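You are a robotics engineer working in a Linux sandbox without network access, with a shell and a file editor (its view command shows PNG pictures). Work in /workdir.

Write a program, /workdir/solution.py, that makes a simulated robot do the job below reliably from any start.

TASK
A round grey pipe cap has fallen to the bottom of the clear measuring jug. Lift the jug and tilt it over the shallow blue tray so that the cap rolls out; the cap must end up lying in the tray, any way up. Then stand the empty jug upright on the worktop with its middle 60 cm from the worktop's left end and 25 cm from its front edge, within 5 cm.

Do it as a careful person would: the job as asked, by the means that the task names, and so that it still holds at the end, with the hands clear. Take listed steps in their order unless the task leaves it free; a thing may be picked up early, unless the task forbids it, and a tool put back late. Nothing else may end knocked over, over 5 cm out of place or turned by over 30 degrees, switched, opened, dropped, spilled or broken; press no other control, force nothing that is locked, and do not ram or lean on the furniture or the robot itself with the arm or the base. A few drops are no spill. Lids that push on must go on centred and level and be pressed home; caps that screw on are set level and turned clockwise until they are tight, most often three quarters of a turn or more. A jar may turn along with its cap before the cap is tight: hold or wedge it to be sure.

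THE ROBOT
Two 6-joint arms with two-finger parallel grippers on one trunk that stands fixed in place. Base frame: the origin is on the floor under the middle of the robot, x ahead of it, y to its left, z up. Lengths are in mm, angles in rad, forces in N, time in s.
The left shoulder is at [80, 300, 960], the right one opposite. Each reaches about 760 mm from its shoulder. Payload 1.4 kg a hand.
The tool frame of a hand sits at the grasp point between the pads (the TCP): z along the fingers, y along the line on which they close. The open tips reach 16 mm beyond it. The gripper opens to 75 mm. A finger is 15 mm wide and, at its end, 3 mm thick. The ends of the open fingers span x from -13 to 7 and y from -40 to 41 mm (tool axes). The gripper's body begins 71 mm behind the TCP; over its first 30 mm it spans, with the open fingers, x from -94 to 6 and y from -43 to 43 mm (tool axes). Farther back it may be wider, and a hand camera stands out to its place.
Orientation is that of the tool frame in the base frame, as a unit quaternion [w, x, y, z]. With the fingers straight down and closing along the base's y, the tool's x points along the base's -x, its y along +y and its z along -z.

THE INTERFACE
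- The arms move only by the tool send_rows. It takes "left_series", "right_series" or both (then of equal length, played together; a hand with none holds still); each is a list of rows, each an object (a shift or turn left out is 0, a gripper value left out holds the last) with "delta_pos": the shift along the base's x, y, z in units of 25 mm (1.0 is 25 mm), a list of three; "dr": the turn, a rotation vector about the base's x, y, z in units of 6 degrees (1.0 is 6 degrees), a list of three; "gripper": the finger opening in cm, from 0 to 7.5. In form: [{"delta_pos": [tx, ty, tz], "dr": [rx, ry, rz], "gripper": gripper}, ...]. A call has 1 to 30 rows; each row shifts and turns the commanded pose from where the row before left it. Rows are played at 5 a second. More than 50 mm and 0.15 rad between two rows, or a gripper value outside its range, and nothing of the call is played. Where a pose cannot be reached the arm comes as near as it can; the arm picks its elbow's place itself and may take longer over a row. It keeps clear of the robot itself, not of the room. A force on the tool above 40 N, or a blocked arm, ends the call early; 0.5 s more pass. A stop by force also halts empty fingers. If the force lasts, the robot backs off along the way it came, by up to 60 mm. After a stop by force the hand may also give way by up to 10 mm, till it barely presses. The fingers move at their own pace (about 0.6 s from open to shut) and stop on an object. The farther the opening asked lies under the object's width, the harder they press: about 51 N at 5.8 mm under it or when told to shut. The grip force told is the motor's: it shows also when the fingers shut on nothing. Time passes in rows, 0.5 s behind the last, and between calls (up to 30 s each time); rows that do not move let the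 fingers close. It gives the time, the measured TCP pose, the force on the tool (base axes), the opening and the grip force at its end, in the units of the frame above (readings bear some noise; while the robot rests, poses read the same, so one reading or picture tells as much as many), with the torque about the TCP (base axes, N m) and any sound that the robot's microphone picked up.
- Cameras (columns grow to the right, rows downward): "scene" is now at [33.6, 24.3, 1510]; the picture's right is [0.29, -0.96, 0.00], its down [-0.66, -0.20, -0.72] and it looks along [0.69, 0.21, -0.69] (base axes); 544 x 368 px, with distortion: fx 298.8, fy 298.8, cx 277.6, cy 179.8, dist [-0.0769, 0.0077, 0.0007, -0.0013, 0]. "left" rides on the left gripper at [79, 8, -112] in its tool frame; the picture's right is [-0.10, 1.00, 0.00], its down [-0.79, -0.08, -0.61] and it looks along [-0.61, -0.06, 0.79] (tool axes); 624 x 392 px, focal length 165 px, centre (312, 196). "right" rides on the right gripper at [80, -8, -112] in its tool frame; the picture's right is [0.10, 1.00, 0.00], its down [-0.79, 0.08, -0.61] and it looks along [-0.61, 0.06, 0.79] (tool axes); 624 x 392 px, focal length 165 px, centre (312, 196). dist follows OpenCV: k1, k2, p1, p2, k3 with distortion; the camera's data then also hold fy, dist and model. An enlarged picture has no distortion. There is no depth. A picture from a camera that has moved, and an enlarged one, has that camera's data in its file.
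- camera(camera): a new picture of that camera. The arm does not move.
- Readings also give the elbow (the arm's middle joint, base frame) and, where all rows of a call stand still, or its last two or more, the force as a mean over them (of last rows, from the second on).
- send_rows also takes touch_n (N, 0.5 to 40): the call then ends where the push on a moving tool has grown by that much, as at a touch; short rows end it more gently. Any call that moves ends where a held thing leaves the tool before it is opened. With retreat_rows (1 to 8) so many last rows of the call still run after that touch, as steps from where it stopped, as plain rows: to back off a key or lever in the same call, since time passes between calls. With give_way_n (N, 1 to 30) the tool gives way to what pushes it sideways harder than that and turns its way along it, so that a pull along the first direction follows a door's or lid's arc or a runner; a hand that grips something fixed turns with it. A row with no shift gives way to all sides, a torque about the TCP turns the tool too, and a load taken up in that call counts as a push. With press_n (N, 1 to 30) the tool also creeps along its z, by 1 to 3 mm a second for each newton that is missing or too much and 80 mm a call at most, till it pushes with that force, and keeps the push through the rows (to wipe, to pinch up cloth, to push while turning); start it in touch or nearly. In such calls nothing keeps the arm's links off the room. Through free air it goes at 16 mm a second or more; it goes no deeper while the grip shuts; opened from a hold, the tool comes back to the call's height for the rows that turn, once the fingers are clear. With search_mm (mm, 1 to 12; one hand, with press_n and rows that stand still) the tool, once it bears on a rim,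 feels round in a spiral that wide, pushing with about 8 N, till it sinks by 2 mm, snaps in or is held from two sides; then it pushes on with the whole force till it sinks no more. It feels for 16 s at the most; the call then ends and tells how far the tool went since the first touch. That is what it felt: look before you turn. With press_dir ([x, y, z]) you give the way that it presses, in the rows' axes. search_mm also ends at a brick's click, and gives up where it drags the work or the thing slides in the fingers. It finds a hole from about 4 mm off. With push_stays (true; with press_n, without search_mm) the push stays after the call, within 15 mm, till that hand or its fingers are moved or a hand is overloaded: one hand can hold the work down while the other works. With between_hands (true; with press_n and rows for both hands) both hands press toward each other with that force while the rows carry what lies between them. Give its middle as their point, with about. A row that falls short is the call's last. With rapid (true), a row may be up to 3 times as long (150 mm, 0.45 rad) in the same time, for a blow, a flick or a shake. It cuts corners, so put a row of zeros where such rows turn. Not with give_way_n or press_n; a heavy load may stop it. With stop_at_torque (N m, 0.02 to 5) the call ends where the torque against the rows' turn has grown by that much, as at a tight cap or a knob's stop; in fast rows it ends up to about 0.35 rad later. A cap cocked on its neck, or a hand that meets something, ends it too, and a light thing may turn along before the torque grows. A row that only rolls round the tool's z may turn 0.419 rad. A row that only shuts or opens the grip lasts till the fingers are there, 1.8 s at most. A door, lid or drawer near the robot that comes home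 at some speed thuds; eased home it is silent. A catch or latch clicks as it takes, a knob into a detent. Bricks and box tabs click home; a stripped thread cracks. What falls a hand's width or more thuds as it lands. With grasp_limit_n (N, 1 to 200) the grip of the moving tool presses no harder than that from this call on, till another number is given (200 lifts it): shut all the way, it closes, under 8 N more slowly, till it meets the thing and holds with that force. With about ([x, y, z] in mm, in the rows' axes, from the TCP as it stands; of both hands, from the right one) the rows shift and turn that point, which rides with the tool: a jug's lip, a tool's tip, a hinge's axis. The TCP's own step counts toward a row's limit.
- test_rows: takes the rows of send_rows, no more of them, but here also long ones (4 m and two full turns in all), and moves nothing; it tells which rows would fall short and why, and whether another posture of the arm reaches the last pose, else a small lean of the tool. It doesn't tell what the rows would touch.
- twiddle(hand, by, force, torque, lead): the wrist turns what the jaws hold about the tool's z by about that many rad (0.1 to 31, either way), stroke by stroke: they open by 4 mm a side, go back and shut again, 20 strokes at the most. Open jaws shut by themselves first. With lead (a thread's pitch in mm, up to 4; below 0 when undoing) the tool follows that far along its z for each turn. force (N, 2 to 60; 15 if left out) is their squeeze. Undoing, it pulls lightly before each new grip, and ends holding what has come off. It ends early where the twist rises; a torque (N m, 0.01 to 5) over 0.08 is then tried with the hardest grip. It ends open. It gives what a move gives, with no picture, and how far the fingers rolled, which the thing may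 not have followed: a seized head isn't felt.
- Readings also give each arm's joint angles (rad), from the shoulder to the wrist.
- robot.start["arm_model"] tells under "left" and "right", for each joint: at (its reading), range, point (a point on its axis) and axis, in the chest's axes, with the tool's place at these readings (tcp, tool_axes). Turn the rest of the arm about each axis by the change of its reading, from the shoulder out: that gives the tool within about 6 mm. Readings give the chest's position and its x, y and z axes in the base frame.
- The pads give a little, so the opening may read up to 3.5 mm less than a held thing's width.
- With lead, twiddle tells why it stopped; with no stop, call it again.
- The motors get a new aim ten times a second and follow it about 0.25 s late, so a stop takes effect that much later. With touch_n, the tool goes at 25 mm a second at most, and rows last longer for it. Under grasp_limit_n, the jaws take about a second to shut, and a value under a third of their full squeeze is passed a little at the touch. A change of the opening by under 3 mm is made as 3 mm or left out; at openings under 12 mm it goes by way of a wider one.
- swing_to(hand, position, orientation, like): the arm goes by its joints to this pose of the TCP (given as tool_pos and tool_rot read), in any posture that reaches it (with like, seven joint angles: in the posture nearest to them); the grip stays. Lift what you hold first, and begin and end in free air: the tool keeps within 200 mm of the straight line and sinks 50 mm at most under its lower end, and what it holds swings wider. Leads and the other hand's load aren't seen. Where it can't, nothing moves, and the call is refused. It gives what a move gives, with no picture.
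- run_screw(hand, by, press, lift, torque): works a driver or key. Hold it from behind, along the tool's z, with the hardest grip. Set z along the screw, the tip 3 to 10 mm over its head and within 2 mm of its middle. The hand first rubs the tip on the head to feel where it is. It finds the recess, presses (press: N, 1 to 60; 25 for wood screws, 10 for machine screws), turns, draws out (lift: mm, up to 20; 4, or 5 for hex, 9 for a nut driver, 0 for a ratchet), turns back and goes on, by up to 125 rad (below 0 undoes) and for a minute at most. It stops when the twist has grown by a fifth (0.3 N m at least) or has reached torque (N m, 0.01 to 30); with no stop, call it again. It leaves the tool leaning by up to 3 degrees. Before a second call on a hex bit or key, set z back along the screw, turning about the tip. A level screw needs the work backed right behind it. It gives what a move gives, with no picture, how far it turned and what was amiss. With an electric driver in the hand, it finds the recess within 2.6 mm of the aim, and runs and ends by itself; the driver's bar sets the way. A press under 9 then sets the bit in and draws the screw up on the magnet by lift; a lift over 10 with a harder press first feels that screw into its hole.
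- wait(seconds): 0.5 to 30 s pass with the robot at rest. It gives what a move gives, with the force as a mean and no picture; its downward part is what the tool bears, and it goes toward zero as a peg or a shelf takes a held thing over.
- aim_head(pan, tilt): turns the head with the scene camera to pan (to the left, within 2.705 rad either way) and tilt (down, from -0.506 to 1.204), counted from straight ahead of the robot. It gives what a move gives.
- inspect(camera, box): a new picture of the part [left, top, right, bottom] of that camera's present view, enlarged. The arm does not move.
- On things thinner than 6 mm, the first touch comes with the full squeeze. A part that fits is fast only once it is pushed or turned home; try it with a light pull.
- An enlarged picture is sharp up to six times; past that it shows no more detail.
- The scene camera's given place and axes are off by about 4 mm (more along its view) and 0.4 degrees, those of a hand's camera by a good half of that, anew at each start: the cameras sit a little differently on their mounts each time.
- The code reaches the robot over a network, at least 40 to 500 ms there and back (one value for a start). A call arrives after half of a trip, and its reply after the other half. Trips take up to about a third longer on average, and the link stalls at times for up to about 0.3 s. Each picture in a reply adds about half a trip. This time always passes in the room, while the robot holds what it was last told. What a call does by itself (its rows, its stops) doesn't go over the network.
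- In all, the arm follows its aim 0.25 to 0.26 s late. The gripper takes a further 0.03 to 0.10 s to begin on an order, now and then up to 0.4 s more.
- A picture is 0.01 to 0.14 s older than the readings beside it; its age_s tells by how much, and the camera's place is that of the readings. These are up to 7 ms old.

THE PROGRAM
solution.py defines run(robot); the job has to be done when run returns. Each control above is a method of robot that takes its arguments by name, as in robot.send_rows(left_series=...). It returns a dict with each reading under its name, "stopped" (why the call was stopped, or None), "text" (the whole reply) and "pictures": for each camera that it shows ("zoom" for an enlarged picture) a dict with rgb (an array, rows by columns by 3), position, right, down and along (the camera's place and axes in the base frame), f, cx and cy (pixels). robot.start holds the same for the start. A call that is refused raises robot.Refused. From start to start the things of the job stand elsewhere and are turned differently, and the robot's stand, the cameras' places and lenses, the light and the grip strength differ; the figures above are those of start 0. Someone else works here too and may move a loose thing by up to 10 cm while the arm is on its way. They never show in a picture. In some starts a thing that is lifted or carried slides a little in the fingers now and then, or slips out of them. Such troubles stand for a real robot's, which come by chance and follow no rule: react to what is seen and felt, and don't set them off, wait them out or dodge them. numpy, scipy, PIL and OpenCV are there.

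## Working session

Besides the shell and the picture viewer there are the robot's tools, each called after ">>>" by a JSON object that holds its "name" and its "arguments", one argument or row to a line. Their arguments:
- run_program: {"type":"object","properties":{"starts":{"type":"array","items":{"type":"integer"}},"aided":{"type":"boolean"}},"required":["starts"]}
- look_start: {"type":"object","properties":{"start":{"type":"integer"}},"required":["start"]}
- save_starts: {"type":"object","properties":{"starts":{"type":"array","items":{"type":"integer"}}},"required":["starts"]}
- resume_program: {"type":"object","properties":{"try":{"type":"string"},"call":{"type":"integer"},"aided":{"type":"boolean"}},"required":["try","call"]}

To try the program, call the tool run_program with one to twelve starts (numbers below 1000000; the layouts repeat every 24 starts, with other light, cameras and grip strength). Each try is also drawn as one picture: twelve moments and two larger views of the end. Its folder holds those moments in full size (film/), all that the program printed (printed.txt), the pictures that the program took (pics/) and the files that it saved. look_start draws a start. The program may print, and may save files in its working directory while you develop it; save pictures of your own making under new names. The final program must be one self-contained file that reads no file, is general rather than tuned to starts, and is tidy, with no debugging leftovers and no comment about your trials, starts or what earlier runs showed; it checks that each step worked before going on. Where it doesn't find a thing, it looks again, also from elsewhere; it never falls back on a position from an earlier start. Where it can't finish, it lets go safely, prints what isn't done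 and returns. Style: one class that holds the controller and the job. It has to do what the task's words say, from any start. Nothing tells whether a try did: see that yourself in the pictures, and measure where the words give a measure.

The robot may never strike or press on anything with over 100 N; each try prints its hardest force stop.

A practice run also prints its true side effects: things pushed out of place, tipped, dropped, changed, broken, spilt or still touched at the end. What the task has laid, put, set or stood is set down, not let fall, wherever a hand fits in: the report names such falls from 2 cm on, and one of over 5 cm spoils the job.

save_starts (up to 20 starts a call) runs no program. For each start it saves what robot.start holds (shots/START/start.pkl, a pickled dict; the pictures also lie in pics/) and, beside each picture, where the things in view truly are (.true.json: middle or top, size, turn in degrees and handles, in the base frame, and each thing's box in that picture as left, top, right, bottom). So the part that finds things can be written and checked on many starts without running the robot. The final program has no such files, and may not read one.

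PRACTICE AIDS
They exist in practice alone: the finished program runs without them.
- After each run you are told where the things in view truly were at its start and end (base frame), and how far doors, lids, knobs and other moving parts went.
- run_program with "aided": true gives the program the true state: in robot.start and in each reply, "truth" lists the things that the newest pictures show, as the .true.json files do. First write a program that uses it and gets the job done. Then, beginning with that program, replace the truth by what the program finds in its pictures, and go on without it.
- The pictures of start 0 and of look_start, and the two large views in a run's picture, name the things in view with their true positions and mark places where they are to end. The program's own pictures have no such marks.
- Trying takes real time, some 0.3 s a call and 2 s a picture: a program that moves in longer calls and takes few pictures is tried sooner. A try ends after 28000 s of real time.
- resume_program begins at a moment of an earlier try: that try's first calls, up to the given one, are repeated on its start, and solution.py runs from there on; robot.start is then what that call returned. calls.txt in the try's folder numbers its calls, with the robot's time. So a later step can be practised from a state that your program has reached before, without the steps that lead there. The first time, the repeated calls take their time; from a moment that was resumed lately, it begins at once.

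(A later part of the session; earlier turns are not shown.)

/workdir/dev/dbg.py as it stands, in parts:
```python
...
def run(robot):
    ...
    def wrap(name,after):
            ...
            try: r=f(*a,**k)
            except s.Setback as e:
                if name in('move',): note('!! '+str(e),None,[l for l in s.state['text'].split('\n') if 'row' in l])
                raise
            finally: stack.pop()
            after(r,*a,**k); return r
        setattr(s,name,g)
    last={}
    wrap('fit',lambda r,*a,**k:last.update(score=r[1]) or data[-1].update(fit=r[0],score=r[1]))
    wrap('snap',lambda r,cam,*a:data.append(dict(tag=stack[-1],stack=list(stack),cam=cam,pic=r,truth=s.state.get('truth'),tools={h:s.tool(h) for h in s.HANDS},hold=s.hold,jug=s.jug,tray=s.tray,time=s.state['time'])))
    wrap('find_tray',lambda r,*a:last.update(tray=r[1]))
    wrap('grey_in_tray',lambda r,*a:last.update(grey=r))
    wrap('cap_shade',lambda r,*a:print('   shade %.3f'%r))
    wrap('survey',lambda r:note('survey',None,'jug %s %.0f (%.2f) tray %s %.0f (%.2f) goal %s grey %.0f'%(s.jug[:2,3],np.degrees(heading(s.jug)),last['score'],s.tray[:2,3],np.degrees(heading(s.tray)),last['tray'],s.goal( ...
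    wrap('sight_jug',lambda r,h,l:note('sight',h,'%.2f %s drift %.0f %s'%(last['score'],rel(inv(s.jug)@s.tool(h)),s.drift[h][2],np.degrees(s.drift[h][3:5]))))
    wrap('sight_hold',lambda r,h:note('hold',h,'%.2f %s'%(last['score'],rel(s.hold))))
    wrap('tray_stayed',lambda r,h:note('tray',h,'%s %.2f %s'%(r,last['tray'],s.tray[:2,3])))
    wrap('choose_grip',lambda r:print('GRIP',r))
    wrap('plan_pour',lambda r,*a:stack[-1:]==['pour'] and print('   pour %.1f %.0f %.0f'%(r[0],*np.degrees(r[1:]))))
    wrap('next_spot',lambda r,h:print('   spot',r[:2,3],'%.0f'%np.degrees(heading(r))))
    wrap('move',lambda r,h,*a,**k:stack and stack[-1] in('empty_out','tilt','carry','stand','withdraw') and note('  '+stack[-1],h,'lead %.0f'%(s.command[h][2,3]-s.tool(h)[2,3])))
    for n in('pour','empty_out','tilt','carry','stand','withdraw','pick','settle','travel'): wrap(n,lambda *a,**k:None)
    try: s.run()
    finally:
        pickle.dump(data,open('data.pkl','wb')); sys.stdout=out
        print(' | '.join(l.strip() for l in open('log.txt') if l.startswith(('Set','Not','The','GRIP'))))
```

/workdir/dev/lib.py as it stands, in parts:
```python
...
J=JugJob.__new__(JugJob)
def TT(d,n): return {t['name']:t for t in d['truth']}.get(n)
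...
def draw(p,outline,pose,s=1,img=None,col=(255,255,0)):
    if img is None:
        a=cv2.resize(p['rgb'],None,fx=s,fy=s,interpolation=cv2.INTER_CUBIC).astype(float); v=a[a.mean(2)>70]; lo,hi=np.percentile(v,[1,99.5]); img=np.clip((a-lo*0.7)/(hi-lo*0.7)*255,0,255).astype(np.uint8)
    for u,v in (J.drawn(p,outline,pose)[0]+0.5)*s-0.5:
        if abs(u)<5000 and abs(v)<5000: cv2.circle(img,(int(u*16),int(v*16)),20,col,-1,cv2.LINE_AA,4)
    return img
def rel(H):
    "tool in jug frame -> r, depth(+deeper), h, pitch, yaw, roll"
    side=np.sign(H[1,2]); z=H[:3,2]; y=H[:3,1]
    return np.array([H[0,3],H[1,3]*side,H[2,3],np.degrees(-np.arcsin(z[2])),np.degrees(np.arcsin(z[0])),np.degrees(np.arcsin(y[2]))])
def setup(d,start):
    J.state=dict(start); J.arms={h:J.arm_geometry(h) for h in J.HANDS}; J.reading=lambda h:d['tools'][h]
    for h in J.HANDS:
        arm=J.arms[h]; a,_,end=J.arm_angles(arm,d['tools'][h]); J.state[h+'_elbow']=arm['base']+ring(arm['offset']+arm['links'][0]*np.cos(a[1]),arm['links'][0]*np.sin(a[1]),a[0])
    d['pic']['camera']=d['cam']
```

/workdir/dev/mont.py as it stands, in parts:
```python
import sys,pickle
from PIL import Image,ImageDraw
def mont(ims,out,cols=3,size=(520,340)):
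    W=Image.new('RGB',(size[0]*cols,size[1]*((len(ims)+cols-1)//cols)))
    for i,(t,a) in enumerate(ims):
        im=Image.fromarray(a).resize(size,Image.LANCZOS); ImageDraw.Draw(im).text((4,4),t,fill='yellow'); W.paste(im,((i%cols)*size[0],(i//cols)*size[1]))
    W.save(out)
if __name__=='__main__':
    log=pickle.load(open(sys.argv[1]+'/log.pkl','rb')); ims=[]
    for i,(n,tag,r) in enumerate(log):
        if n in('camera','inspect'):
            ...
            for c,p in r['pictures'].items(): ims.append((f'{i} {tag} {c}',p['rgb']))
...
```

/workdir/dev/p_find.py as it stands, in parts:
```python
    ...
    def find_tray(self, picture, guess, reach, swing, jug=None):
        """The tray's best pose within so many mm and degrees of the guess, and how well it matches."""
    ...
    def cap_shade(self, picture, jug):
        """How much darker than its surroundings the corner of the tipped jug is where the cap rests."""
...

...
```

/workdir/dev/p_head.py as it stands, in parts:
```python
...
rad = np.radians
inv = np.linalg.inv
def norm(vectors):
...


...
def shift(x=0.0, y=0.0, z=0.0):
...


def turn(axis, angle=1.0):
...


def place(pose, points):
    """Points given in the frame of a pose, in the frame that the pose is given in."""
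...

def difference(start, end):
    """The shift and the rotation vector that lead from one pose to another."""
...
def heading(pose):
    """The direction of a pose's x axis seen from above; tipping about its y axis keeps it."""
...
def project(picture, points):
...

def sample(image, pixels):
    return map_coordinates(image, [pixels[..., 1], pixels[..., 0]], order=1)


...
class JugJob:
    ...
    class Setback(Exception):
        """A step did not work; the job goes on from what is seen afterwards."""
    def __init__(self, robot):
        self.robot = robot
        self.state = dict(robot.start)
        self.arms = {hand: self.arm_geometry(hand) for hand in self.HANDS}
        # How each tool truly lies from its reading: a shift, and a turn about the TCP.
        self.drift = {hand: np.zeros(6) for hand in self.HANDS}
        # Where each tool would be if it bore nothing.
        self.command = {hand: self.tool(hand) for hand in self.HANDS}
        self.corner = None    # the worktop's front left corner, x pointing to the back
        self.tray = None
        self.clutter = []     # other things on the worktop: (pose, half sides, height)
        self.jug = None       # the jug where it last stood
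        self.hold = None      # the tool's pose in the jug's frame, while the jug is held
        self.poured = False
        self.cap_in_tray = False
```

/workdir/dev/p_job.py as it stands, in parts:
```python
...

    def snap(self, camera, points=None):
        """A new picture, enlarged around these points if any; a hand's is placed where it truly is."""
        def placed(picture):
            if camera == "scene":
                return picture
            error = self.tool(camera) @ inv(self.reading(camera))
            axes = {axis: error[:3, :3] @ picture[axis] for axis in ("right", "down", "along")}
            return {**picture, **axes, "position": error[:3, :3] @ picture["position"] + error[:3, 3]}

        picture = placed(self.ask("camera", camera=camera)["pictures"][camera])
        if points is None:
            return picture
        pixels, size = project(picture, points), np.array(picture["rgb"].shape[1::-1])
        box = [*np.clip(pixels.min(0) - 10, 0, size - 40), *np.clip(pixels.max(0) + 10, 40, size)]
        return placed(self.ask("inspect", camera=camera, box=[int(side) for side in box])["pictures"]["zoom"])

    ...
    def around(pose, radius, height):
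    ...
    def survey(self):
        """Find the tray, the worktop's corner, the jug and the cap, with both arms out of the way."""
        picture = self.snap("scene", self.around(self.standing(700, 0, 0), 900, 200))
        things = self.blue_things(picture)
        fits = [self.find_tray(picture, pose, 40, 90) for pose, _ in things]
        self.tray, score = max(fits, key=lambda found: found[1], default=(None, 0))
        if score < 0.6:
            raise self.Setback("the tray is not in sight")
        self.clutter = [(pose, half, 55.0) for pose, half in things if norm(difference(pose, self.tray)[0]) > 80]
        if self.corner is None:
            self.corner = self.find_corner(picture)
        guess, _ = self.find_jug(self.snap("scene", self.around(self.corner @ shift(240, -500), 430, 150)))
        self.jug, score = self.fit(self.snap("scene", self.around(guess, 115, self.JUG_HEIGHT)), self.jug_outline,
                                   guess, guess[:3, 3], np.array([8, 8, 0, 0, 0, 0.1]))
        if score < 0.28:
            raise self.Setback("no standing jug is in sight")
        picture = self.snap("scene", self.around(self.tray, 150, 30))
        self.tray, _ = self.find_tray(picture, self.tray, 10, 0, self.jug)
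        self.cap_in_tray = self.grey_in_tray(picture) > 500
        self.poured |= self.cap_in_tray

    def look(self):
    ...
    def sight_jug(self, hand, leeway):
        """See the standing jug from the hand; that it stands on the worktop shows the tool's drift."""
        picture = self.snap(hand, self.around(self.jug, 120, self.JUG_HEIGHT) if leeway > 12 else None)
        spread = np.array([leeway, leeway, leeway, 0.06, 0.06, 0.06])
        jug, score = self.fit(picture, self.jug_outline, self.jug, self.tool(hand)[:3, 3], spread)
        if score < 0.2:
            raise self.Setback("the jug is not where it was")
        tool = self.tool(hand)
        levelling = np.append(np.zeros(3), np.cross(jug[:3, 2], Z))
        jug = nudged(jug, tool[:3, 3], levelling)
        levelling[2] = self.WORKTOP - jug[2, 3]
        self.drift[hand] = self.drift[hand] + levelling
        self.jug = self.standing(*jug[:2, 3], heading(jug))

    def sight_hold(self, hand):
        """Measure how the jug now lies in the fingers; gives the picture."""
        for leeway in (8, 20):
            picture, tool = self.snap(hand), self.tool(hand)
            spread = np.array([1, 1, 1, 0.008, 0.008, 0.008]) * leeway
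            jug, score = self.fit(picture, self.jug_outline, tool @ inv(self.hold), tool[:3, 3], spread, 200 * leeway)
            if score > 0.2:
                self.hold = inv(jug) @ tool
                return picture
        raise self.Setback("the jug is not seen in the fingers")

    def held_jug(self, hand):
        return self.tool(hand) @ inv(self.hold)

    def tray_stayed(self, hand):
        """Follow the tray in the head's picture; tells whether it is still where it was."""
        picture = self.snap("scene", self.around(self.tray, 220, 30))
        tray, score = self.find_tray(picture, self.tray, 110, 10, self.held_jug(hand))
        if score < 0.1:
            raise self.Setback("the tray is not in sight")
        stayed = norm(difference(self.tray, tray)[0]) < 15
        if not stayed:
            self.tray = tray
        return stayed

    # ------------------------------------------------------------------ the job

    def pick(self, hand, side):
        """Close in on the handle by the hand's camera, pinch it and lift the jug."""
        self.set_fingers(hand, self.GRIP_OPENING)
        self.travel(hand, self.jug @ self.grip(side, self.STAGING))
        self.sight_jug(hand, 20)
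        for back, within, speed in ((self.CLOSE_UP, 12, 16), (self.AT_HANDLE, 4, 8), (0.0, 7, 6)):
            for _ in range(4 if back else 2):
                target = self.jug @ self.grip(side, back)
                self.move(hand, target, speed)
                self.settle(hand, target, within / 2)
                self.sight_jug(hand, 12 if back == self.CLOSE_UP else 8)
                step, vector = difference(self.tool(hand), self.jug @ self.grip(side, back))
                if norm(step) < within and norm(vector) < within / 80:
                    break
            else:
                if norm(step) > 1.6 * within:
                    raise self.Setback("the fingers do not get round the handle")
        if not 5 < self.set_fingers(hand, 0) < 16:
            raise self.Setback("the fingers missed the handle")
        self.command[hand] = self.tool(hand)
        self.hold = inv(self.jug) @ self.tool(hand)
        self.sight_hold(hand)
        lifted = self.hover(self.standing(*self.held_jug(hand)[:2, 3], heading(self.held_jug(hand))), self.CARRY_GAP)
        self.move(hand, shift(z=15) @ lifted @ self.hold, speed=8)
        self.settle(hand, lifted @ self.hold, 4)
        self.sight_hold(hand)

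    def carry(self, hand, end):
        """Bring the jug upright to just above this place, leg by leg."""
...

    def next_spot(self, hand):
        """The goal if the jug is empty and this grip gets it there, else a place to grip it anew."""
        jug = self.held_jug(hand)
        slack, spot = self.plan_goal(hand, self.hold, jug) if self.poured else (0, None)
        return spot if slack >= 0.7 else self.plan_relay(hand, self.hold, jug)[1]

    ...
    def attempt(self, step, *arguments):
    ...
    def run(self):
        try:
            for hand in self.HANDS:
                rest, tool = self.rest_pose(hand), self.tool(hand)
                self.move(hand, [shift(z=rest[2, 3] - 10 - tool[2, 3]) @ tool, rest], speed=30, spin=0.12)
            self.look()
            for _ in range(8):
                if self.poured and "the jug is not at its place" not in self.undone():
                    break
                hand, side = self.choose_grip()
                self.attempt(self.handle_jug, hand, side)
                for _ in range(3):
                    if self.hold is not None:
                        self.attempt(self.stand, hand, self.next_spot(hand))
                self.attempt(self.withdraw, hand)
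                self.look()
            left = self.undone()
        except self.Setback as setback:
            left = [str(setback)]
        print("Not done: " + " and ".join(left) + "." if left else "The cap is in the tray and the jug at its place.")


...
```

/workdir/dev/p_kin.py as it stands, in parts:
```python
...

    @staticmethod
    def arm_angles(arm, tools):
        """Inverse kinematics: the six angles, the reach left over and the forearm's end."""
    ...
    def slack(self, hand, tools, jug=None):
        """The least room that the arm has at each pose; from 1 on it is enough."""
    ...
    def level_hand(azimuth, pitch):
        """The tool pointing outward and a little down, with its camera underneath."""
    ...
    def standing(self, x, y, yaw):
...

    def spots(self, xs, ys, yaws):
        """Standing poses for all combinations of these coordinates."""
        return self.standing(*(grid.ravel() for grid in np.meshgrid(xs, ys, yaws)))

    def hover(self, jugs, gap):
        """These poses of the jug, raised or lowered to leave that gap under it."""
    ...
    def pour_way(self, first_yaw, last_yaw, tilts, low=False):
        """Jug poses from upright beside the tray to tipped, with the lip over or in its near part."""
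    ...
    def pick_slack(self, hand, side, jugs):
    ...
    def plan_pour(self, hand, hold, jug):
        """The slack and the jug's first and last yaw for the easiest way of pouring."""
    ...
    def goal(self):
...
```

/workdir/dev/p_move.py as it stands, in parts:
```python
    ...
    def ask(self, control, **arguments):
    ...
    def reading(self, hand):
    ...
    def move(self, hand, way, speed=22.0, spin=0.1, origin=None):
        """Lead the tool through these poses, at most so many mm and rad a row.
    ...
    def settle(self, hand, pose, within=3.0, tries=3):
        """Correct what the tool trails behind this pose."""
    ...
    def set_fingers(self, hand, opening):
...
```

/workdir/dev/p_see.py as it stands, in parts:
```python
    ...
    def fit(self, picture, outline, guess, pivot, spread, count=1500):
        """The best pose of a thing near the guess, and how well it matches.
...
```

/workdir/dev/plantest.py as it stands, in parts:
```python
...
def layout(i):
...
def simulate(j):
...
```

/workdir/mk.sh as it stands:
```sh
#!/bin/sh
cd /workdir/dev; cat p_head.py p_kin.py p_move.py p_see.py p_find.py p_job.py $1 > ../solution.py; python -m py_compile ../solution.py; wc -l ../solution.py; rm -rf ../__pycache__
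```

```bash
cd /workdir; grep -h " hold 0.2[0-4]" runs/01[01]*/log.txt | cut -c1-150; tail -12 runs/011_start31/log.txt | cut -c1-170; tail -14 runs/011_start30/log.txt | cut -c1-170
```

```text
44 hold 0.24 [94.1 -1.1 70.8 22.6  1.   1.6]  w 9.2 tilt 81 lip 46 err [-13.  -1.   1.] | J 658,24,1025/-11/83 C 694,-3,976/-18/88 T 571,74,916/-96/0
76 hold 0.22 [99.8 -8.4 75.4 12.9  0.4  0.2]  w 7.4 tilt 6 lip 175 err [ 20. -18.   0.] | J 619,-89,1005/-150/16 C 522,331,931/51/90 T 584,316,916/-16
82 hold 0.21 [95.8  7.1 61.8  5.3  2.3  4.9]  w 7.6 tilt 13 lip 170 err [ 4. -4. 12.] | J 620,-96,997/-151/13 C 588,341,926/167/180 T 572,321,916/3/0
110 hold 0.24 [95.9  4.8 71.  22.8 -2.6  2. ]  w 9.2 tilt 0 lip 172 err [ 6.  4. -1.] | J 542,21,1007/-93/1 C 473,266,926/116/180 T 499,227,916/-12/0
70   tilt lead 16  w 7.6 tilt 59 lip 84 err [ 8.  2. -4.] | J 634,172,1030/-74/59 C 588,341,926/167/180 T 572,321,916/3/0
72   tilt lead 12  w 7.6 tilt 30 lip 141 err [ 8.  2. -3.] | J 629,139,1030/-80/31 C 588,341,926/167/180 T 572,321,916/3/0
75   tilt lead 4  w 7.6 tilt 1 lip 175 err [ 7.  1. -2.] | J 621,141,1011/-83/11 C 588,341,926/167/180 T 572,321,916/3/0
   spot [637.1 -95.2] -150
77   carry lead 22  w 7.6 tilt 1 lip 154 err [ 8. -2. -0.] | J 622,76,987/-105/13 C 588,341,926/167/180 T 572,321,916/3/0
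78   carry lead 20  w 7.6 tilt 1 lip 168 err [ 8. -4.  1.] | J 620,-4,1003/-128/12 C 588,341,926/167/180 T 572,321,916/3/0
81   carry lead 16  w 7.6 tilt 0 lip 172 err [ 6. -7.  3.] | J 621,-96,1003/-151/12 C 588,341,926/167/180 T 572,321,916/3/0
82 hold 0.21 [95.8  7.1 61.8  5.3  2.3  4.9]  w 7.6 tilt 13 lip 170 err [ 4. -4. 12.] | J 620,-96,997/-151/13 C 588,341,926/167/180 T 572,321,916/3/0
88   stand lead -29  w 7.6 tilt 2 lip 173 err [ 2. -2.  9.] | J 623,-103,997/-152/3 C 588,341,926/167/180 T 572,321,916/3/0
95   withdraw lead 1  | J 619,-109,978/-144/0 C 588,341,926/167/180 T 572,321,916/3/0
100 survey jug [ 628.1 -100.8] -144 (0.53) tray [575.4 318.5] 3 (0.97) goal [630.2 -99.2] grey 2072  | J 619,-109,978/-144/0 C 588,341,926/167/180 T 572,321,916/3/0
The cap is in the tray and the jug at its place.
   shade -0.046
63   empty_out lead 30  w 9.2 tilt 115 lip 52 err [ 6. -4. -2.] | J 622,284,1069/139/115 C 522,331,931/51/90 T 584,316,916/-166/0
66   tilt lead 20  w 8.1 tilt 90 lip 72 err [14. -2. -3.] | J 625,231,1067/-135/89 C 522,331,931/51/90 T 584,316,916/-166/0
68   tilt lead 18  w 7.8 tilt 59 lip 83 err [13. -3. -3.] | J 620,175,1028/-80/59 C 522,331,931/51/90 T 584,316,916/-166/0
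70   tilt lead 13  w 7.4 tilt 29 lip 144 err [16. -3. -5.] | J 600,142,1034/-89/32 C 522,331,931/51/90 T 584,316,916/-166/0
72   tilt lead 6  w 7.4 tilt 1 lip 174 err [16. -1. -6.] | J 594,143,1014/-92/14 C 522,331,931/51/90 T 584,316,916/-166/0
   spot [640.3 -94.7] -150
74   carry lead 17  w 7.4 tilt 0 lip 161 err [14. -7. -4.] | J 606,39,998/-120/15 C 522,331,931/51/90 T 584,316,916/-166/0
76   carry lead 16  w 7.4 tilt 0 lip 170 err [  9. -11.  -2.] | J 619,-89,1005/-150/16 C 522,331,931/51/90 T 584,316,916/-166/0
76 hold 0.22 [99.8 -8.4 75.4 12.9  0.4  0.2]  w 7.4 tilt 6 lip 175 err [ 20. -18.   0.] | J 619,-89,1005/-150/16 C 522,331,931/51/90 T 584,316,916/-166/0
82   stand lead -8  w 7.4 tilt 2 lip 156 err [ 21. -18.   2.] | J 606,-85,985/-150/8 C 522,331,931/51/90 T 584,316,916/-166/0
89   withdraw lead 2  | J 611,-93,978/-128/0 C 522,331,931/51/90 T 584,316,916/-166/0
93 survey jug [622.4 -79.3] -127 (0.49) tray [584.6 317. ] 15 (0.95) goal [633.4 -98.7] grey 1900  | J 611,-93,978/-128/0 C 522,331,931/51/90 T 584,316,916/-166/0
The cap is in the tray and the jug at its place.
```

```bash
cd /workdir; cat > /tmp/h.py <<'EOF'
exec(open('/workdir/dev/lib.py').read())
def moved(p,M): return {**p,**{a:M[:3,:3]@p[a] for a in('right','down','along')},'position':M[:3,:3]@p['position']+M[:3,3]}
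ims=[]
for run in ('011_start30','011_start31'):
    D=pickle.load(open('/workdir/runs/'+run+'/data.pkl','rb'))
    S=[d for d in D if d['tag']=='sight_hold'][-2:]
    for d in S:
        tool=d['tools'][d['cam']]; p=moved(d['pic'],inv(tool))
        j,s=J.fit(p,J.jug_outline,inv(d['hold']),np.zeros(3),np.array([16,3,16,.05,.22,.05]),4000)
        print(run,d['time'],'%.2f'%d['score'],rel(inv(d['fit'])@tool),'%.2f'%s,rel(inv(j)), place(tool@j,np.array([[15,0,72.5]]))[0]-TT(d,'measuring jug')['centre'])
        im=draw(p,J.jug_outline,inv(tool)@d['fit'],2); im=draw(p,J.jug_outline,j,2,im,(0,255,0)); ims.append((run,im))
mont(ims,'/tmp/m.png',2,(780,490))
EOF
python /tmp/h.py
```

```text
011_start30 59.9 0.28 [94.   2.2 75.5 19.3  0.6  2.1] 0.28 [94.1  2.1 75.6 19.3  0.7  2.1] [ 6.  -3.9 -2.3]
011_start30 76.4 0.22 [99.8 -8.4 75.4 12.9  0.4  0.2] 0.27 [93.1 15.3 75.8  4.8 -0.5  1.4] [ 2.7 -1.5  2.6]
011_start31 81.5 0.19 [101.7  -0.5  68.9  12.6  -0.6   3.5] 0.27 [95.7  8.1 73.6  7.9  1.6  2. ] [ 2.7 -3.   4. ]
011_start31 81.5 0.21 [95.8  7.1 61.8  5.3  2.3  4.9] 0.26 [95.9  8.1 73.2  8.1  1.6  2.2] [ 2.9 -2.9  4.1]
```

View /tmp/m.png

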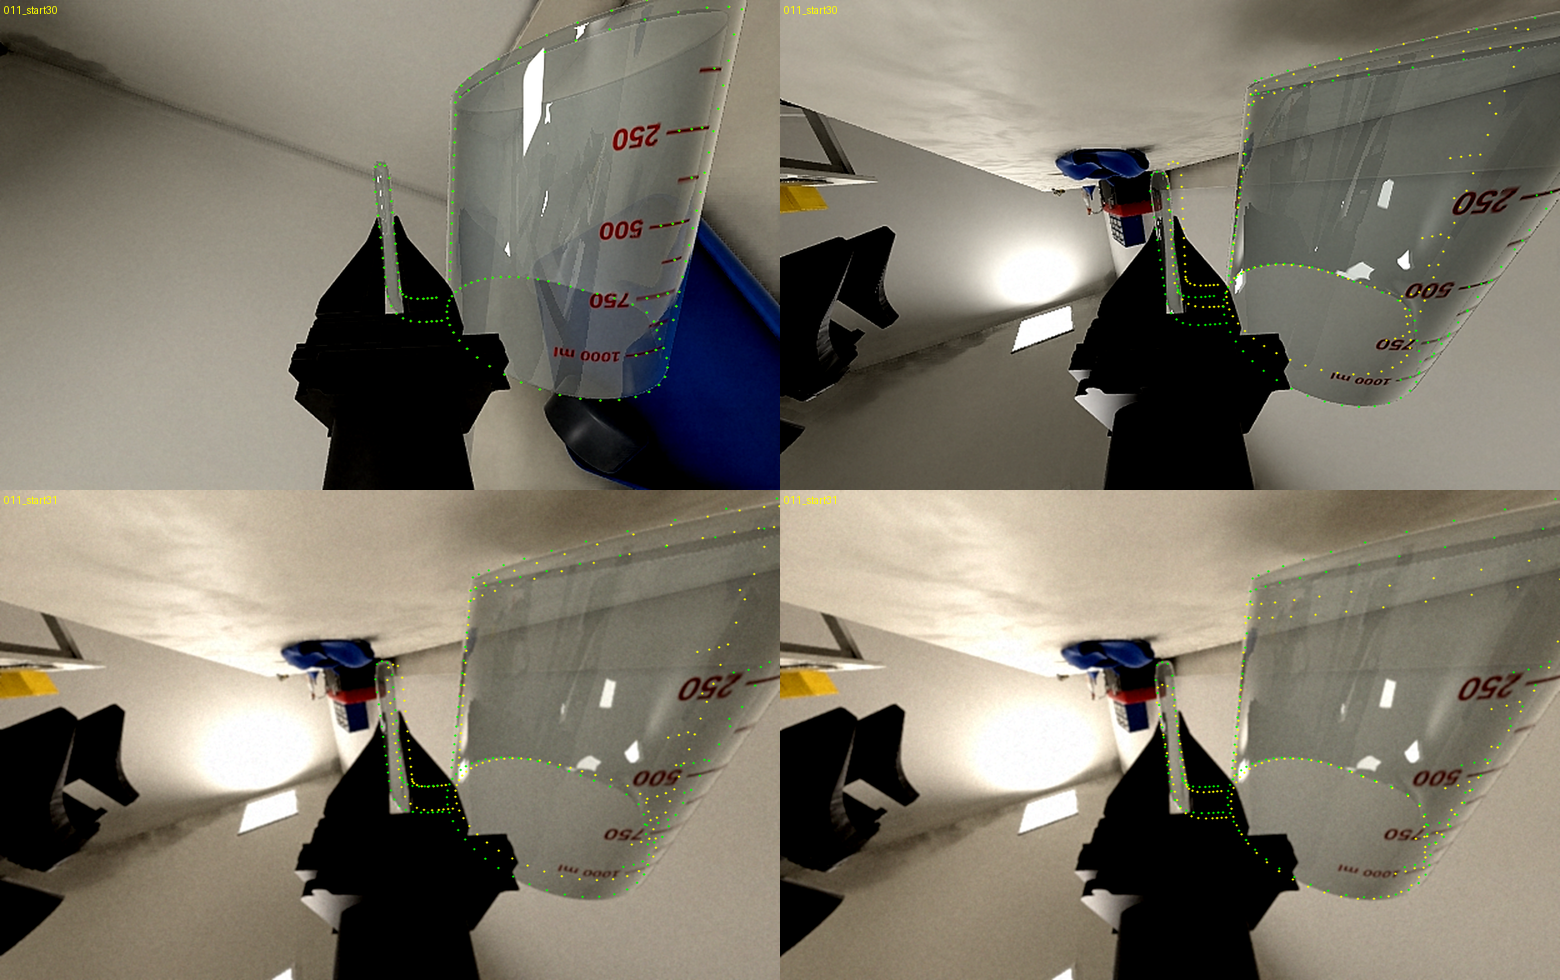

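```bash
cd /workdir; cat dev/plantest.py; cat > /tmp/t.py <<'EOF'
exec(open('/workdir/dev/lib.py').read())
start=pickle.load(open(sorted(glob.glob('/workdir/shots/*/start.pkl'))[0],'rb'))
rng=np.random.default_rng(1)
for run in sorted(glob.glob('/workdir/runs/009*')+glob.glob('/workdir/runs/01[01]*')):
    D=pickle.load(open(run+'/data.pkl','rb'))
    tray=[d for d in D if d['tag']=='sight_jug'][0]['tray']
    line=run[-11:]
    for d in [d for d in D if d['tag']=='tray_stayed']:
        setup(d,start); hand=min(J.HANDS,key=lambda h:-d['tools'][h][0,3]); jug=d['tools'][hand]@inv(d['hold'])
        a=J.find_tray(d['pic'],tray,0,0,jug); b=J.find_tray(d['pic'],tray,110,10,jug)
        line+=' | %.2f %.2f d%.0f'%(a[1],b[1],norm(b[0][:3,3]-tray[:3,3]))
        for r in (35,90):
            an=rng.uniform(0,6.28); g=shift(r*np.cos(an),r*np.sin(an))@tray
            a=J.find_tray(d['pic'],g,0,0,jug); b=J.find_tray(d['pic'],g,110,10,jug)
            line+=' [%.2f e%.0f]'%(b[1]-a[1],norm(b[0][:3,3]-tray[:3,3]))
    print(line)
EOF
python /tmp/t.py
```

```text
import sys,pickle,json,time,types
src=''.join(open(f'/workdir/dev/p_{n}.py').read() for n in ('head','kin','move','see','find','job'))
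exec(src)
def layout(i):
    th={}
    for c in ['left','right','scene']:
        for t in json.load(open(f'/workdir/shots/{i}/pics/000_{c}.true.json'))['things']: th[t['name']]=t
    s=pickle.load(open(f'/workdir/shots/{i}/start.pkl','rb'))
    JugJob.camera_mount=lambda s,h:None
    j=JugJob(types.SimpleNamespace(start=s)); cl=th['microfibre cloth']['centre']
    j.corner=shift(cl[0]-208,cl[1]+961,906); t=th['blue parts tray']; j.tray=j.standing(*t['centre'][:2],rad(t['yaw']))
    j.jug=j.standing(*th['pipe end cap']['centre'][:2],rad(-90)); j.clutter=[(shift(cl[0]+10,cl[1]-15,906),np.array([75,105.]),55)]
    return j
def simulate(j):
    out=[]; ok=9
    for k in range(4):
        hand,side=j.choose_grip(); hold=j.grip(side); start=j.jug; s=j.pick_slack(hand,side,start); ok=min(ok,s); o=f'{hand[0]}{side:+d} pick {s:.1f}'
        if not j.poured:
            s,a,b=j.plan_pour(hand,hold,start)
            if s>=1: j.poured=True; start=j.pour_way(a,b,np.zeros(1))[0]; o+=f' pour {s:.1f} {np.degrees(a)-180:.0f}>{np.degrees(b)-180:.0f}'
        s=0
        if j.poured: s,spot=j.plan_goal(hand,hold,start)
        if s>=1: out.append(o+f' goal {s:.1f} yaw {np.degrees(heading(spot)):.0f} off {norm(place(spot,j.JUG_MIDDLE)[0,:2]-j.goal()[:2]):.0f}'); return ok,out
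        s,spot=j.plan_relay(hand,hold,start); ok=min(ok,s); j.jug=spot; out.append(o+f' relay {s:.1f} {spot[:2,3]} {np.degrees(heading(spot)):.0f}')
    return -9,out
if __name__=='__main__':
    for i in range(24):
        j=layout(i); t=time.time(); ok,out=simulate(j); print(i,'%.1fs'%(time.time()-t),' | '.join(out))
/009_start2 | 1.00 1.00 d0 [0.45 e1] [0.95 e1] | 0.81 0.81 d2 [0.35 e2] [0.72 e1]
/009_start3 | 0.10 0.14 d61 [0.04 e98] [0.08 e86] | 0.32 0.32 d3 [0.11 e3] [0.16 e3] | 0.17 0.17 d9 [0.07 e9] [0.13 e22] | 0.45 0.45 d2 [0.22 e2] [0.37 e2]
/009_start4 | 0.99 0.99 d0 [0.51 e0] [0.87 e0] | 0.77 0.77 d1 [0.24 e1] [0.69 e1]
/009_start5 | 1.00 1.00 d0 [0.52 e0] [0.93 e1] | 0.84 0.84 d0 [0.40 e0] [0.59 e1]
010_start14 | 0.49 0.49 d2 [0.19 e2] [0.34 e1] | 0.40 0.40 d1 [0.18 e1] [0.34 e3]
010_start15 | 0.43 0.43 d0 [0.20 e2] [0.28 e3] | 0.48 0.48 d1 [0.24 e1] [0.35 e1]
010_start16 | 0.94 0.94 d0 [0.39 e1] [0.72 e0] | 0.84 0.84 d1 [0.28 e1] [0.79 e1]
010_start17 | 1.00 1.00 d0 [0.33 e1] [0.80 e1] | 0.87 0.87 d0 [0.24 e0] [0.82 e1]
010_start18 | 0.93 0.93 d2 [0.37 e2] [0.59 e7] | 0.78 0.78 d2 [0.16 e1] [0.64 e1]
010_start19 | 0.27 0.27 d1 [0.19 e1] [0.13 e3] | 0.48 0.48 d0 [0.19 e1] [0.38 e1]
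010_start20 | 0.47 0.47 d1 [0.16 e1] [0.44 e1] | 0.43 0.43 d0 [0.17 e1] [0.35 e1]
010_start21 | 0.46 0.46 d4 [0.20 e4] [0.24 e5] | 0.26 0.26 d35 [0.12 e35] [0.09 e42]
010_start22 | 0.50 0.50 d0 [0.30 e0] [0.32 e0] | 0.41 0.41 d2 [0.14 e1] [0.33 e2]
010_start23 | 0.44 0.44 d0 [0.13 e1] [0.32 e2] | 0.43 0.43 d2 [0.14 e3] [0.35 e3]
011_start24 | 1.00 1.00 d0 [0.49 e1] [0.64 e1] | 0.84 0.84 d0 [0.47 e1] [0.72 e1]
011_start25 | 0.48 0.48 d4 [0.20 e3] [0.34 e3] | 0.40 0.40 d2 [0.12 e2] [0.30 e2]
011_start30 | 0.34 0.34 d1 [0.07 e2] [0.28 e1] | 0.46 0.46 d2 [0.20 e5] [0.33 e3]
011_start31 | 0.31 0.31 d4 [0.13 e4] [0.18 e4] | 0.42 0.42 d1 [0.16 e0] [0.25 e1]
011_start32 | 0.36 0.36 d2 [0.17 e3] [0.20 e2] | 0.41 0.41 d2 [0.14 e4] [0.21 e4]
011_start33 | 0.96 0.96 d0 [0.42 e1] [0.89 e0] | 0.69 0.69 d1 [0.28 e2] [0.60 e1]
011_start34 | 0.80 0.80 d0 [0.35 e1] [0.73 e0] | 0.43 0.43 d1 [0.16 e1] [0.31 e1]
011_start35 | 0.36 0.36 d2 [0.10 e2] [0.23 e3] | 0.46 0.46 d1 [0.15 e3] [0.35 e2]
011_start36 | 0.42 0.42 d1 [0.21 e4] [0.25 e1] | 0.38 0.38 d1 [0.15 e2] [0.22 e2]
011_start37 | 0.98 0.98 d0 [0.44 e0] [0.79 e1] | 0.77 0.77 d1 [0.33 e1] [0.68 e0]
```

```bash
cd /workdir; cat > /tmp/pt.py <<'EOF'
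exec(open('/workdir/dev/plantest.py').read().split("if __name__")[0])
rng=np.random.default_rng(int(sys.argv[1])); bad=0;n=0
for i in range(24):
  for kind in ('jug','jug','tray','drop'):
    j=layout(i)
    for _ in range(50):
        r=rng.uniform(50,100); a=rng.uniform(0,6.28); S=shift(r*np.cos(a),r*np.sin(a)); jug,tray=j.jug,j.tray
        if kind=='jug': jug=S@jug
        elif kind=='tray': tray=S@tray
        else: jug=j.standing(*(j.goal()[:2]+S[:2,3]),rad(rng.uniform(-190,-30))); j.poured=True
        loc=place(inv(tray),place(jug,j.JUG_HULL)); c=place(inv(j.corner)@tray,np.array([[85,60,0],[85,-60,0],[-85,60,0],[-85,-60,0.]]))
        if norm(np.maximum(np.abs(loc[:,:2])-j.TRAY_HALF,0)).min()>5 and jug[0,3]>j.corner[0,3]+50 and c[:,0].min()>0 and c[:,1].max()<0: break
    j.jug,j.tray=jug,tray
    try: ok,out=simulate(j)
    except Exception as e: ok,out=-9,[repr(e)]
    n+=1
    if ok<0.8: bad+=1; print(i,kind,'jug',jug[:2,3].round(),np.degrees(heading(jug)).round(),'tray',tray[:2,3].round(),'%.1f'%ok,' | '.join(out[:2]),flush=True)
print(bad,n)
EOF
(python /tmp/pt.py 0 > /tmp/pt0.txt & python /tmp/pt.py 1 > /tmp/pt1.txt; wait); cat /tmp/pt0.txt /tmp/pt1.txt | cut -c1-220
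```

```text
0 drop jug [721. -98.] -53.0 tray [548. 166.] -9.0 Setback("the jug's handle is out of reach")
1 drop jug [ 700. -137.] -170.0 tray [560. 232.] -9.0 Setback("the jug's handle is out of reach")
3 drop jug [700. -59.] -57.0 tray [492. 235.] -9.0 Setback("the jug's handle is out of reach")
4 drop jug [ 651. -170.] -153.0 tray [563. 155.] -9.0 Setback("the jug's handle is out of reach")
5 drop jug [ 656. -121.] -39.0 tray [490.  45.] -9.0 Setback("the jug's handle is out of reach")
8 tray jug [530.  71.] -90.0 tray [740. 271.] -9.0 r+1 pick 2.9 relay -5.3 [460.  80.] 20 | l-1 pick 2.0 relay 2.0 [460.  80.] 20
8 drop jug [ 663. -188.] -33.0 tray [646. 291.] -9.0 Setback("the jug's handle is out of reach")
9 drop jug [ 695. -130.] 176.0 tray [563. 114.] -9.0 Setback("the jug's handle is out of reach")
10 jug jug [ 465. -223.] -90.0 tray [600. 148.] 0.4 r+1 pick 0.4 relay 2.9 [540. -80.] -120 | l+1 pick 2.8 pour 2.2 70>130 relay 2.5 [580. -40.] -120
10 drop jug [ 698. -183.] -179.0 tray [600. 148.] -9.0 Setback("the jug's handle is out of reach")
12 jug jug [ 461. -164.] -90.0 tray [499. 227.] 0.7 r+1 pick 0.7 relay 2.0 [ 510. -120.] -120 | l+1 pick 2.2 pour 1.9 60>130 relay 2.1 [510.  40.] -100
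13 jug jug [ 448. -229.] -90.0 tray [547. 120.] -9.0 Setback("the jug's handle is out of reach")
14 drop jug [ 677. -254.] -178.0 tray [575. 198.] -9.0 Setback("the jug's handle is out of reach")
17 drop jug [703. -42.] -143.0 tray [486. 140.] -9.0 Setback("the jug's handle is out of reach")
19 drop jug [625. -48.] -179.0 tray [509. 286.] -9.0 Setback("the jug's handle is out of reach")
20 drop jug [ 770. -151.] -35.0 tray [555. 203.] -9.0 Setback("the jug's handle is out of reach")
21 drop jug [ 726. -178.] -60.0 tray [489. 242.] -9.0 Setback("the jug's handle is out of reach")
22 drop jug [ 707. -239.] -54.0 tray [573. 230.] -9.0 Setback("the jug's handle is out of reach")
18 96
1 drop jug [ 630. -213.] -145.0 tray [560. 232.] -9.0 Setback("the jug's handle is out of reach")
3 drop jug [ 593. -183.] -64.0 tray [492. 235.] -9.0 Setback("the jug's handle is out of reach")
5 jug jug [ 467. -190.] -90.0 tray [490.  45.] 0.5 r+1 pick 0.5 pour 2.0 130>190 goal 1.7 yaw -60 off 0
5 drop jug [ 658. -277.] -36.0 tray [490.  45.] -9.0 Setback("the jug's handle is out of reach")
6 jug jug [446. 115.] -90.0 tray [585. 316.] 0.6 l+1 pick 0.6 pour 2.5 90>150 goal 1.4 yaw -150 off 0
6 drop jug [ 703. -141.] -58.0 tray [585. 316.] -9.0 Setback("the jug's handle is out of reach")
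7 drop jug [ 654. -147.] -164.0 tray [572. 320.] -9.0 Setback("the jug's handle is out of reach")
9 tray jug [ 530. -109.] -90.0 tray [611.  61.] -11.1 r+1 pick 2.9 pour 1.2 90>160 relay -11.1 [ 580. -160.] 160 | r-1 pick 2.9 goal 2.9 yaw 150 off 15
11 jug jug [433.  40.] -90.0 tray [495. 236.] 0.5 r+1 pick 0.5 relay 2.1 [460.  40.] -80 | l+1 pick 2.8 pour 1.9 100>130 goal 2.2 yaw -140 off 0
13 drop jug [ 617. -106.] -32.0 tray [547. 120.] -9.0 Setback("the jug's handle is out of reach")
17 drop jug [ 675. -152.] -142.0 tray [486. 140.] -9.0 Setback("the jug's handle is out of reach")
19 drop jug [ 535. -126.] -35.0 tray [509. 286.] -9.0 Setback("the jug's handle is out of reach")
22 drop jug [ 699. -147.] 180.0 tray [573. 230.] -9.0 Setback("the jug's handle is out of reach")
13 96
```

```bash
cd /workdir; cp -r dev dev_v1; python - <<'EOF'
import re
p='dev/p_job.py'; s=open(p).read()
def rep(a,b):
    global s
    assert s.count(a)==1,(s.count(a),a); s=s.replace(a,b)
def section(first,last,new):
    global s
    i=s.index('    def '+first); j=s.index(last,i); s=s[:i]+new+s[j:]

section('snap','    @staticmethod\n    def around','''    def snap(self, camera, points=None):
        """A new picture, enlarged around these points if any; a hand's is placed where it truly is."""
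        def placed(picture):
            return picture if camera == "scene" else taken_along(picture, self.tool(camera) @ inv(self.reading(camera)))

        picture = placed(self.ask("camera", camera=camera)["pictures"][camera])
        if points is None:
            return picture
        pixels, size = project(picture, points), np.array(picture["rgb"].shape[1::-1])
        box = [*np.clip(pixels.min(0) - 10, 0, size - 40), *np.clip(pixels.max(0) + 10, 40, size)]
        return placed(self.ask("inspect", camera=camera, box=[int(side) for side in box])["pictures"]["zoom"])

''')
rep('''        self.poured |= self.cap_in_tray
''','''        self.poured = self.cap_in_tray or self.pours >= 2
''')
rep("if score < 0.2:\n            raise self.Setback(\"the jug is not where","if score < 0.24:\n            raise self.Setback(\"the jug is not where")
section('sight_hold','    def held_jug','''    def sight_hold(self, hand):
        """Measure how the jug now lies in the fingers, between which it can slide and turn; gives the picture."""
        picture = self.snap(hand)
        view, guess = taken_along(picture, inv(self.tool(hand))), inv(self.hold)
        fits = [self.fit(view, self.jug_outline, guess, np.zeros(3), np.array(spread), count)
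                for spread, count in (([6, 4, 6, 0.05, 0.06, 0.05], 600), ([16, 3, 16, 0.05, 0.22, 0.05], 3000))]
        jug, score = max(fits, key=lambda found: found[1])
        if score < 0.2:
            raise self.Setback("the jug is not seen in the fingers")
        self.hold = inv(jug)
        return picture

''')
section('tray_stayed','    # ------------------------------------------------------------------ the job','''    def tray_stayed(self, hand):
        """Follow the tray in the head's picture, as far as the arm leaves it in sight."""
        picture = self.snap("scene", self.around(self.tray, 220, 30))
        _, here = self.find_tray(picture, self.tray, 0, 0, self.held_jug(hand))
        tray, best = self.find_tray(picture, self.tray, 110, 10, self.held_jug(hand))
        moved = best > here + 0.06 and norm(difference(self.tray, tray)[0]) > 15
        if moved:
            self.tray = tray
        return not moved

''')
section('tilt','    def next_spot','''    def tilt(self, hand, yaws, last):
        """Tip the jug on or back to this tilt, well above the tray."""
        first = np.arccos(min(self.held_jug(hand)[2, 2], 1.0))
        legs = int(abs(last - first) / rad(32)) + 1
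        jugs = self.pour_way(*yaws, np.linspace(first, last, 6 * legs + 1))
        if first > self.SAFE_TILT:
            self.move(hand, jugs[0] @ self.hold, speed=6)
        for leg in range(legs):
            self.move(hand, jugs[6 * leg + 1:6 * leg + 7] @ self.hold, speed=14, spin=0.07)

    def check_grip(self, hand):
        """The jug is only tipped on while the handle lies well between the pads."""
        picture = self.sight_hold(hand)
        if abs(self.hold[1, 3]) > 13 or not 45 < self.hold[2, 3] < 100:
            raise self.Setback("the jug has slid in the fingers")
        return picture

    def pour(self, hand):
        """Tip the jug over the tray and right it again, unless this grip cannot reach there."""
        for _ in range(4):
            self.check_grip(hand)
            slack, *yaws = self.plan_pour(hand, self.hold, self.held_jug(hand))
            if slack < 0.7:
                return
            self.carry(hand, self.pour_way(*yaws, np.zeros(1))[0])
            if not self.tray_stayed(hand):
                continue
            self.check_grip(hand)
            self.attempt(self.empty_out, hand, yaws)
            if self.hold is not None:
                self.tilt(hand, yaws, 0.0)
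            if self.hold is None or self.poured:
                return

    def empty_out(self, hand, yaws):
        """Tip the jug, lower its lip to the tray's floor and tip on slowly until the cap has left."""
        def low(first, last):
            return self.pour_way(*yaws, np.linspace(first, last, 6), low=True) @ self.hold

        self.tilt(hand, yaws, self.SAFE_TILT)
        shade = self.cap_shade(self.check_grip(hand), self.held_jug(hand))
        if not self.tray_stayed(hand):
            raise self.Setback("the tray has been moved")
        self.settle(hand, self.pour_way(*yaws, np.array([self.SAFE_TILT]))[0] @ self.hold)
        tilt, further = self.LOW_TILT, self.FULL_TILT
        self.move(hand, low(tilt, tilt)[0], speed=5, spin=0.03)
        self.check_grip(hand)
        self.settle(hand, low(tilt, tilt)[0], tries=2)
        self.pours += 1
        while not self.poured:
            self.move(hand, low(tilt, further)[1:], speed=3, spin=0.009)
            self.ask("wait", seconds=1.0)
            left = self.cap_shade(self.sight_hold(hand), self.held_jug(hand))
            self.poured = left < max(shade - 0.03, 0.04)
            tilt, further = further, further + rad(6)
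            if not self.poured and (further > rad(135) or self.slack(hand, low(tilt, further)).min() < 0.3):
                raise self.Setback("the cap has not left the jug")

    def hold_for_standing(self):
        """The hold, with a jug that has slid leaning as far as the hand needs to clear the worktop."""
        leans = rad(np.arange(0, 21, 2))
        holds = shift(z=self.FOOT_RADIUS * np.sin(leans)) @ turn(X, -np.sign(self.hold[1, 2]) * leans) @ self.hold
        clearance = (place(holds, self.HAND_BALLS[:, :3])[..., 2] - self.HAND_BALLS[:, 3]).min(-1)
        return holds[np.minimum(clearance, 14).argmax()]

    def stand(self, hand):
        """Take the jug to its next place and set it down there."""
        self.attempt(self.sight_hold, hand)
        self.hold = self.hold_for_standing()
        spot = self.next_spot(hand)
        self.carry(hand, spot)
        self.attempt(self.sight_hold, hand)
        self.hold = self.hold_for_standing()
        self.settle(hand, self.hover(spot, self.CARRY_GAP) @ self.hold, 4)
        self.let_go(hand, spot)

    def let_go(self, hand, spot):
        """Lower the jug until the worktop bears it, and open the fingers."""
        pose = spot @ self.hold
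        for lower in (2, 8, 14, 20, 26):
            self.attempt(self.move, hand, shift(z=-lower) @ pose, 4, 0.02, self.command[hand])
            if self.command[hand][2, 3] - self.tool(hand)[2, 3] < 7:
                break
        self.jug, self.hold = spot, None
        self.set_fingers(hand, self.GRIP_OPENING)

''')
rep('''                for _ in range(3):
                    if self.hold is not None:
                        self.attempt(self.stand, hand, self.next_spot(hand))
''','''                for _ in range(2):
                    if self.hold is not None:
                        self.attempt(self.stand, hand)
                if self.hold is not None:
                    self.let_go(hand, self.upright(self.held_jug(hand)))
''')
rep("lifted = self.hover(self.standing(*self.held_jug(hand)[:2, 3], heading(self.held_jug(hand))), self.CARRY_GAP)","lifted = self.hover(self.upright(self.held_jug(hand)), self.CARRY_GAP)")
rep("self.jug = self.standing(*jug[:2, 3], heading(jug))","self.jug = self.upright(jug)")
open(p,'w').write(s)

p='dev/p_kin.py'; s=open(p).read()
rep('''    def spots(self''','''    def upright(self, jug):
        return self.standing(*jug[:2, 3], heading(jug))

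    def spots(self''')
open(p,'w').write(s)

p='dev/p_head.py'; s=open(p).read()
rep('''def sample(image''','''def taken_along(picture, pose):
    """The picture with its camera's place and axes carried along by this pose."""
    axes = {axis: pose[:3, :3] @ picture[axis] for axis in ("right", "down", "along")}
    return {**picture, **axes, "position": pose[:3, :3] @ picture["position"] + pose[:3, 3]}


def sample(image''')
rep('''        self.poured = False
''','''        self.pours = 0
        self.poured = False
''')
open(p,'w').write(s)

p='dev/dbg.py'; s=open(p).read()
rep("wrap('fit',lambda r,*a,**k:last.update(score=r[1]) or data[-1].update(fit=r[0],score=r[1]))","wrap('fit',lambda r,*a,**k:r[1]>data[-1].get('score',-1) and (last.update(score=r[1]) or data[-1].update(fit=r[0],score=r[1])))")
rep("('empty_out','tilt','carry','stand','withdraw') and","('empty_out','tilt','carry','stand','let_go','withdraw') and")
rep("for n in('pour','empty_out',","for n in('pour','let_go','empty_out',")
open(p,'w').write(s)
EOF
./mk.sh dbg.py; python - <<'EOF'
exec(open('/workdir/dev/lib.py').read())
for side in (1,-1):
  for pitch,h in ((23,70),(15,72),(5,75),(5,62),(35,60)):
    J.hold=shift(97,0,h)@J.level_hand(side*np.pi/2,rad(pitch)); print(side,pitch,h,rel(J.hold_for_standing()))
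EOF
```

```text
923 ../solution.py
1 23 70 [97.  0. 70. 23.  0.  0.]
1 15 72 [97.   5.  75.3 19.   0.  -0. ]
1 5 75 [97.  13.  82.4 15.   0.  -0. ]
1 5 62 [97.  15.  72.1 19.   0.  -0. ]
1 35 60 [97.  0. 60. 35.  0.  0.]
-1 23 70 [97. -0. 70. 23.  0.  0.]
-1 15 72 [97.   5.  75.3 19.   0.   0. ]
-1 5 75 [97.  13.  82.4 15.   0.   0. ]
-1 5 62 [97.  15.  72.1 19.   0.   0. ]
-1 35 60 [97. -0. 60. 35.  0.  0.]
```

```bash
cd /workdir; python - <<'EOF'
p='dev/p_job.py'; s=open(p).read()
a='''            self.check_grip(hand)
            slack, *yaws'''
assert a in s
s=s.replace(a,'''            self.check_grip(hand)
            self.tray_stayed(hand)
            slack, *yaws''')
open(p,'w').write(s)
s=open('dev/dbg.py').read()
open('dev/dbg_moved.py','w').write(s.replace("    try: s.run()\n",'''    rng=np.random.default_rng(int(abs(robot.start['left_tool_pos'][0]*1e4+robot.start['right_tool_pos'][1]*77))); done=set()
    def off():
        r=rng.uniform(50,100); a=rng.uniform(0,6.28); print('OFFSET',r*np.cos(a),r*np.sin(a)); return shift(r*np.cos(a),r*np.sin(a))
    f0=s.pick; f1=s.plan_pour
    def pick(h,side):
        if 'j' not in done:
            done.add('j')
            for _ in range(20):
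                j=off()@s.jug
                if s.pick_slack(h,side,j)>1: s.jug=j; break
        return f0(h,side)
    def plan(h,hold,jug):
        if stack[-1:]==['pour'] and 't' not in done:
            t=s.tray
            for _ in range(6):
                s.tray=off()@t
                if f1(h,hold,jug)[0]>1: done.add('t'); break
            else: s.tray=t
        return f1(h,hold,jug)
    s.pick=pick; s.plan_pour=plan
    try: s.run()
'''))
EOF
./mk.sh dbg_moved.py
```

```text
944 ../solution.py
```

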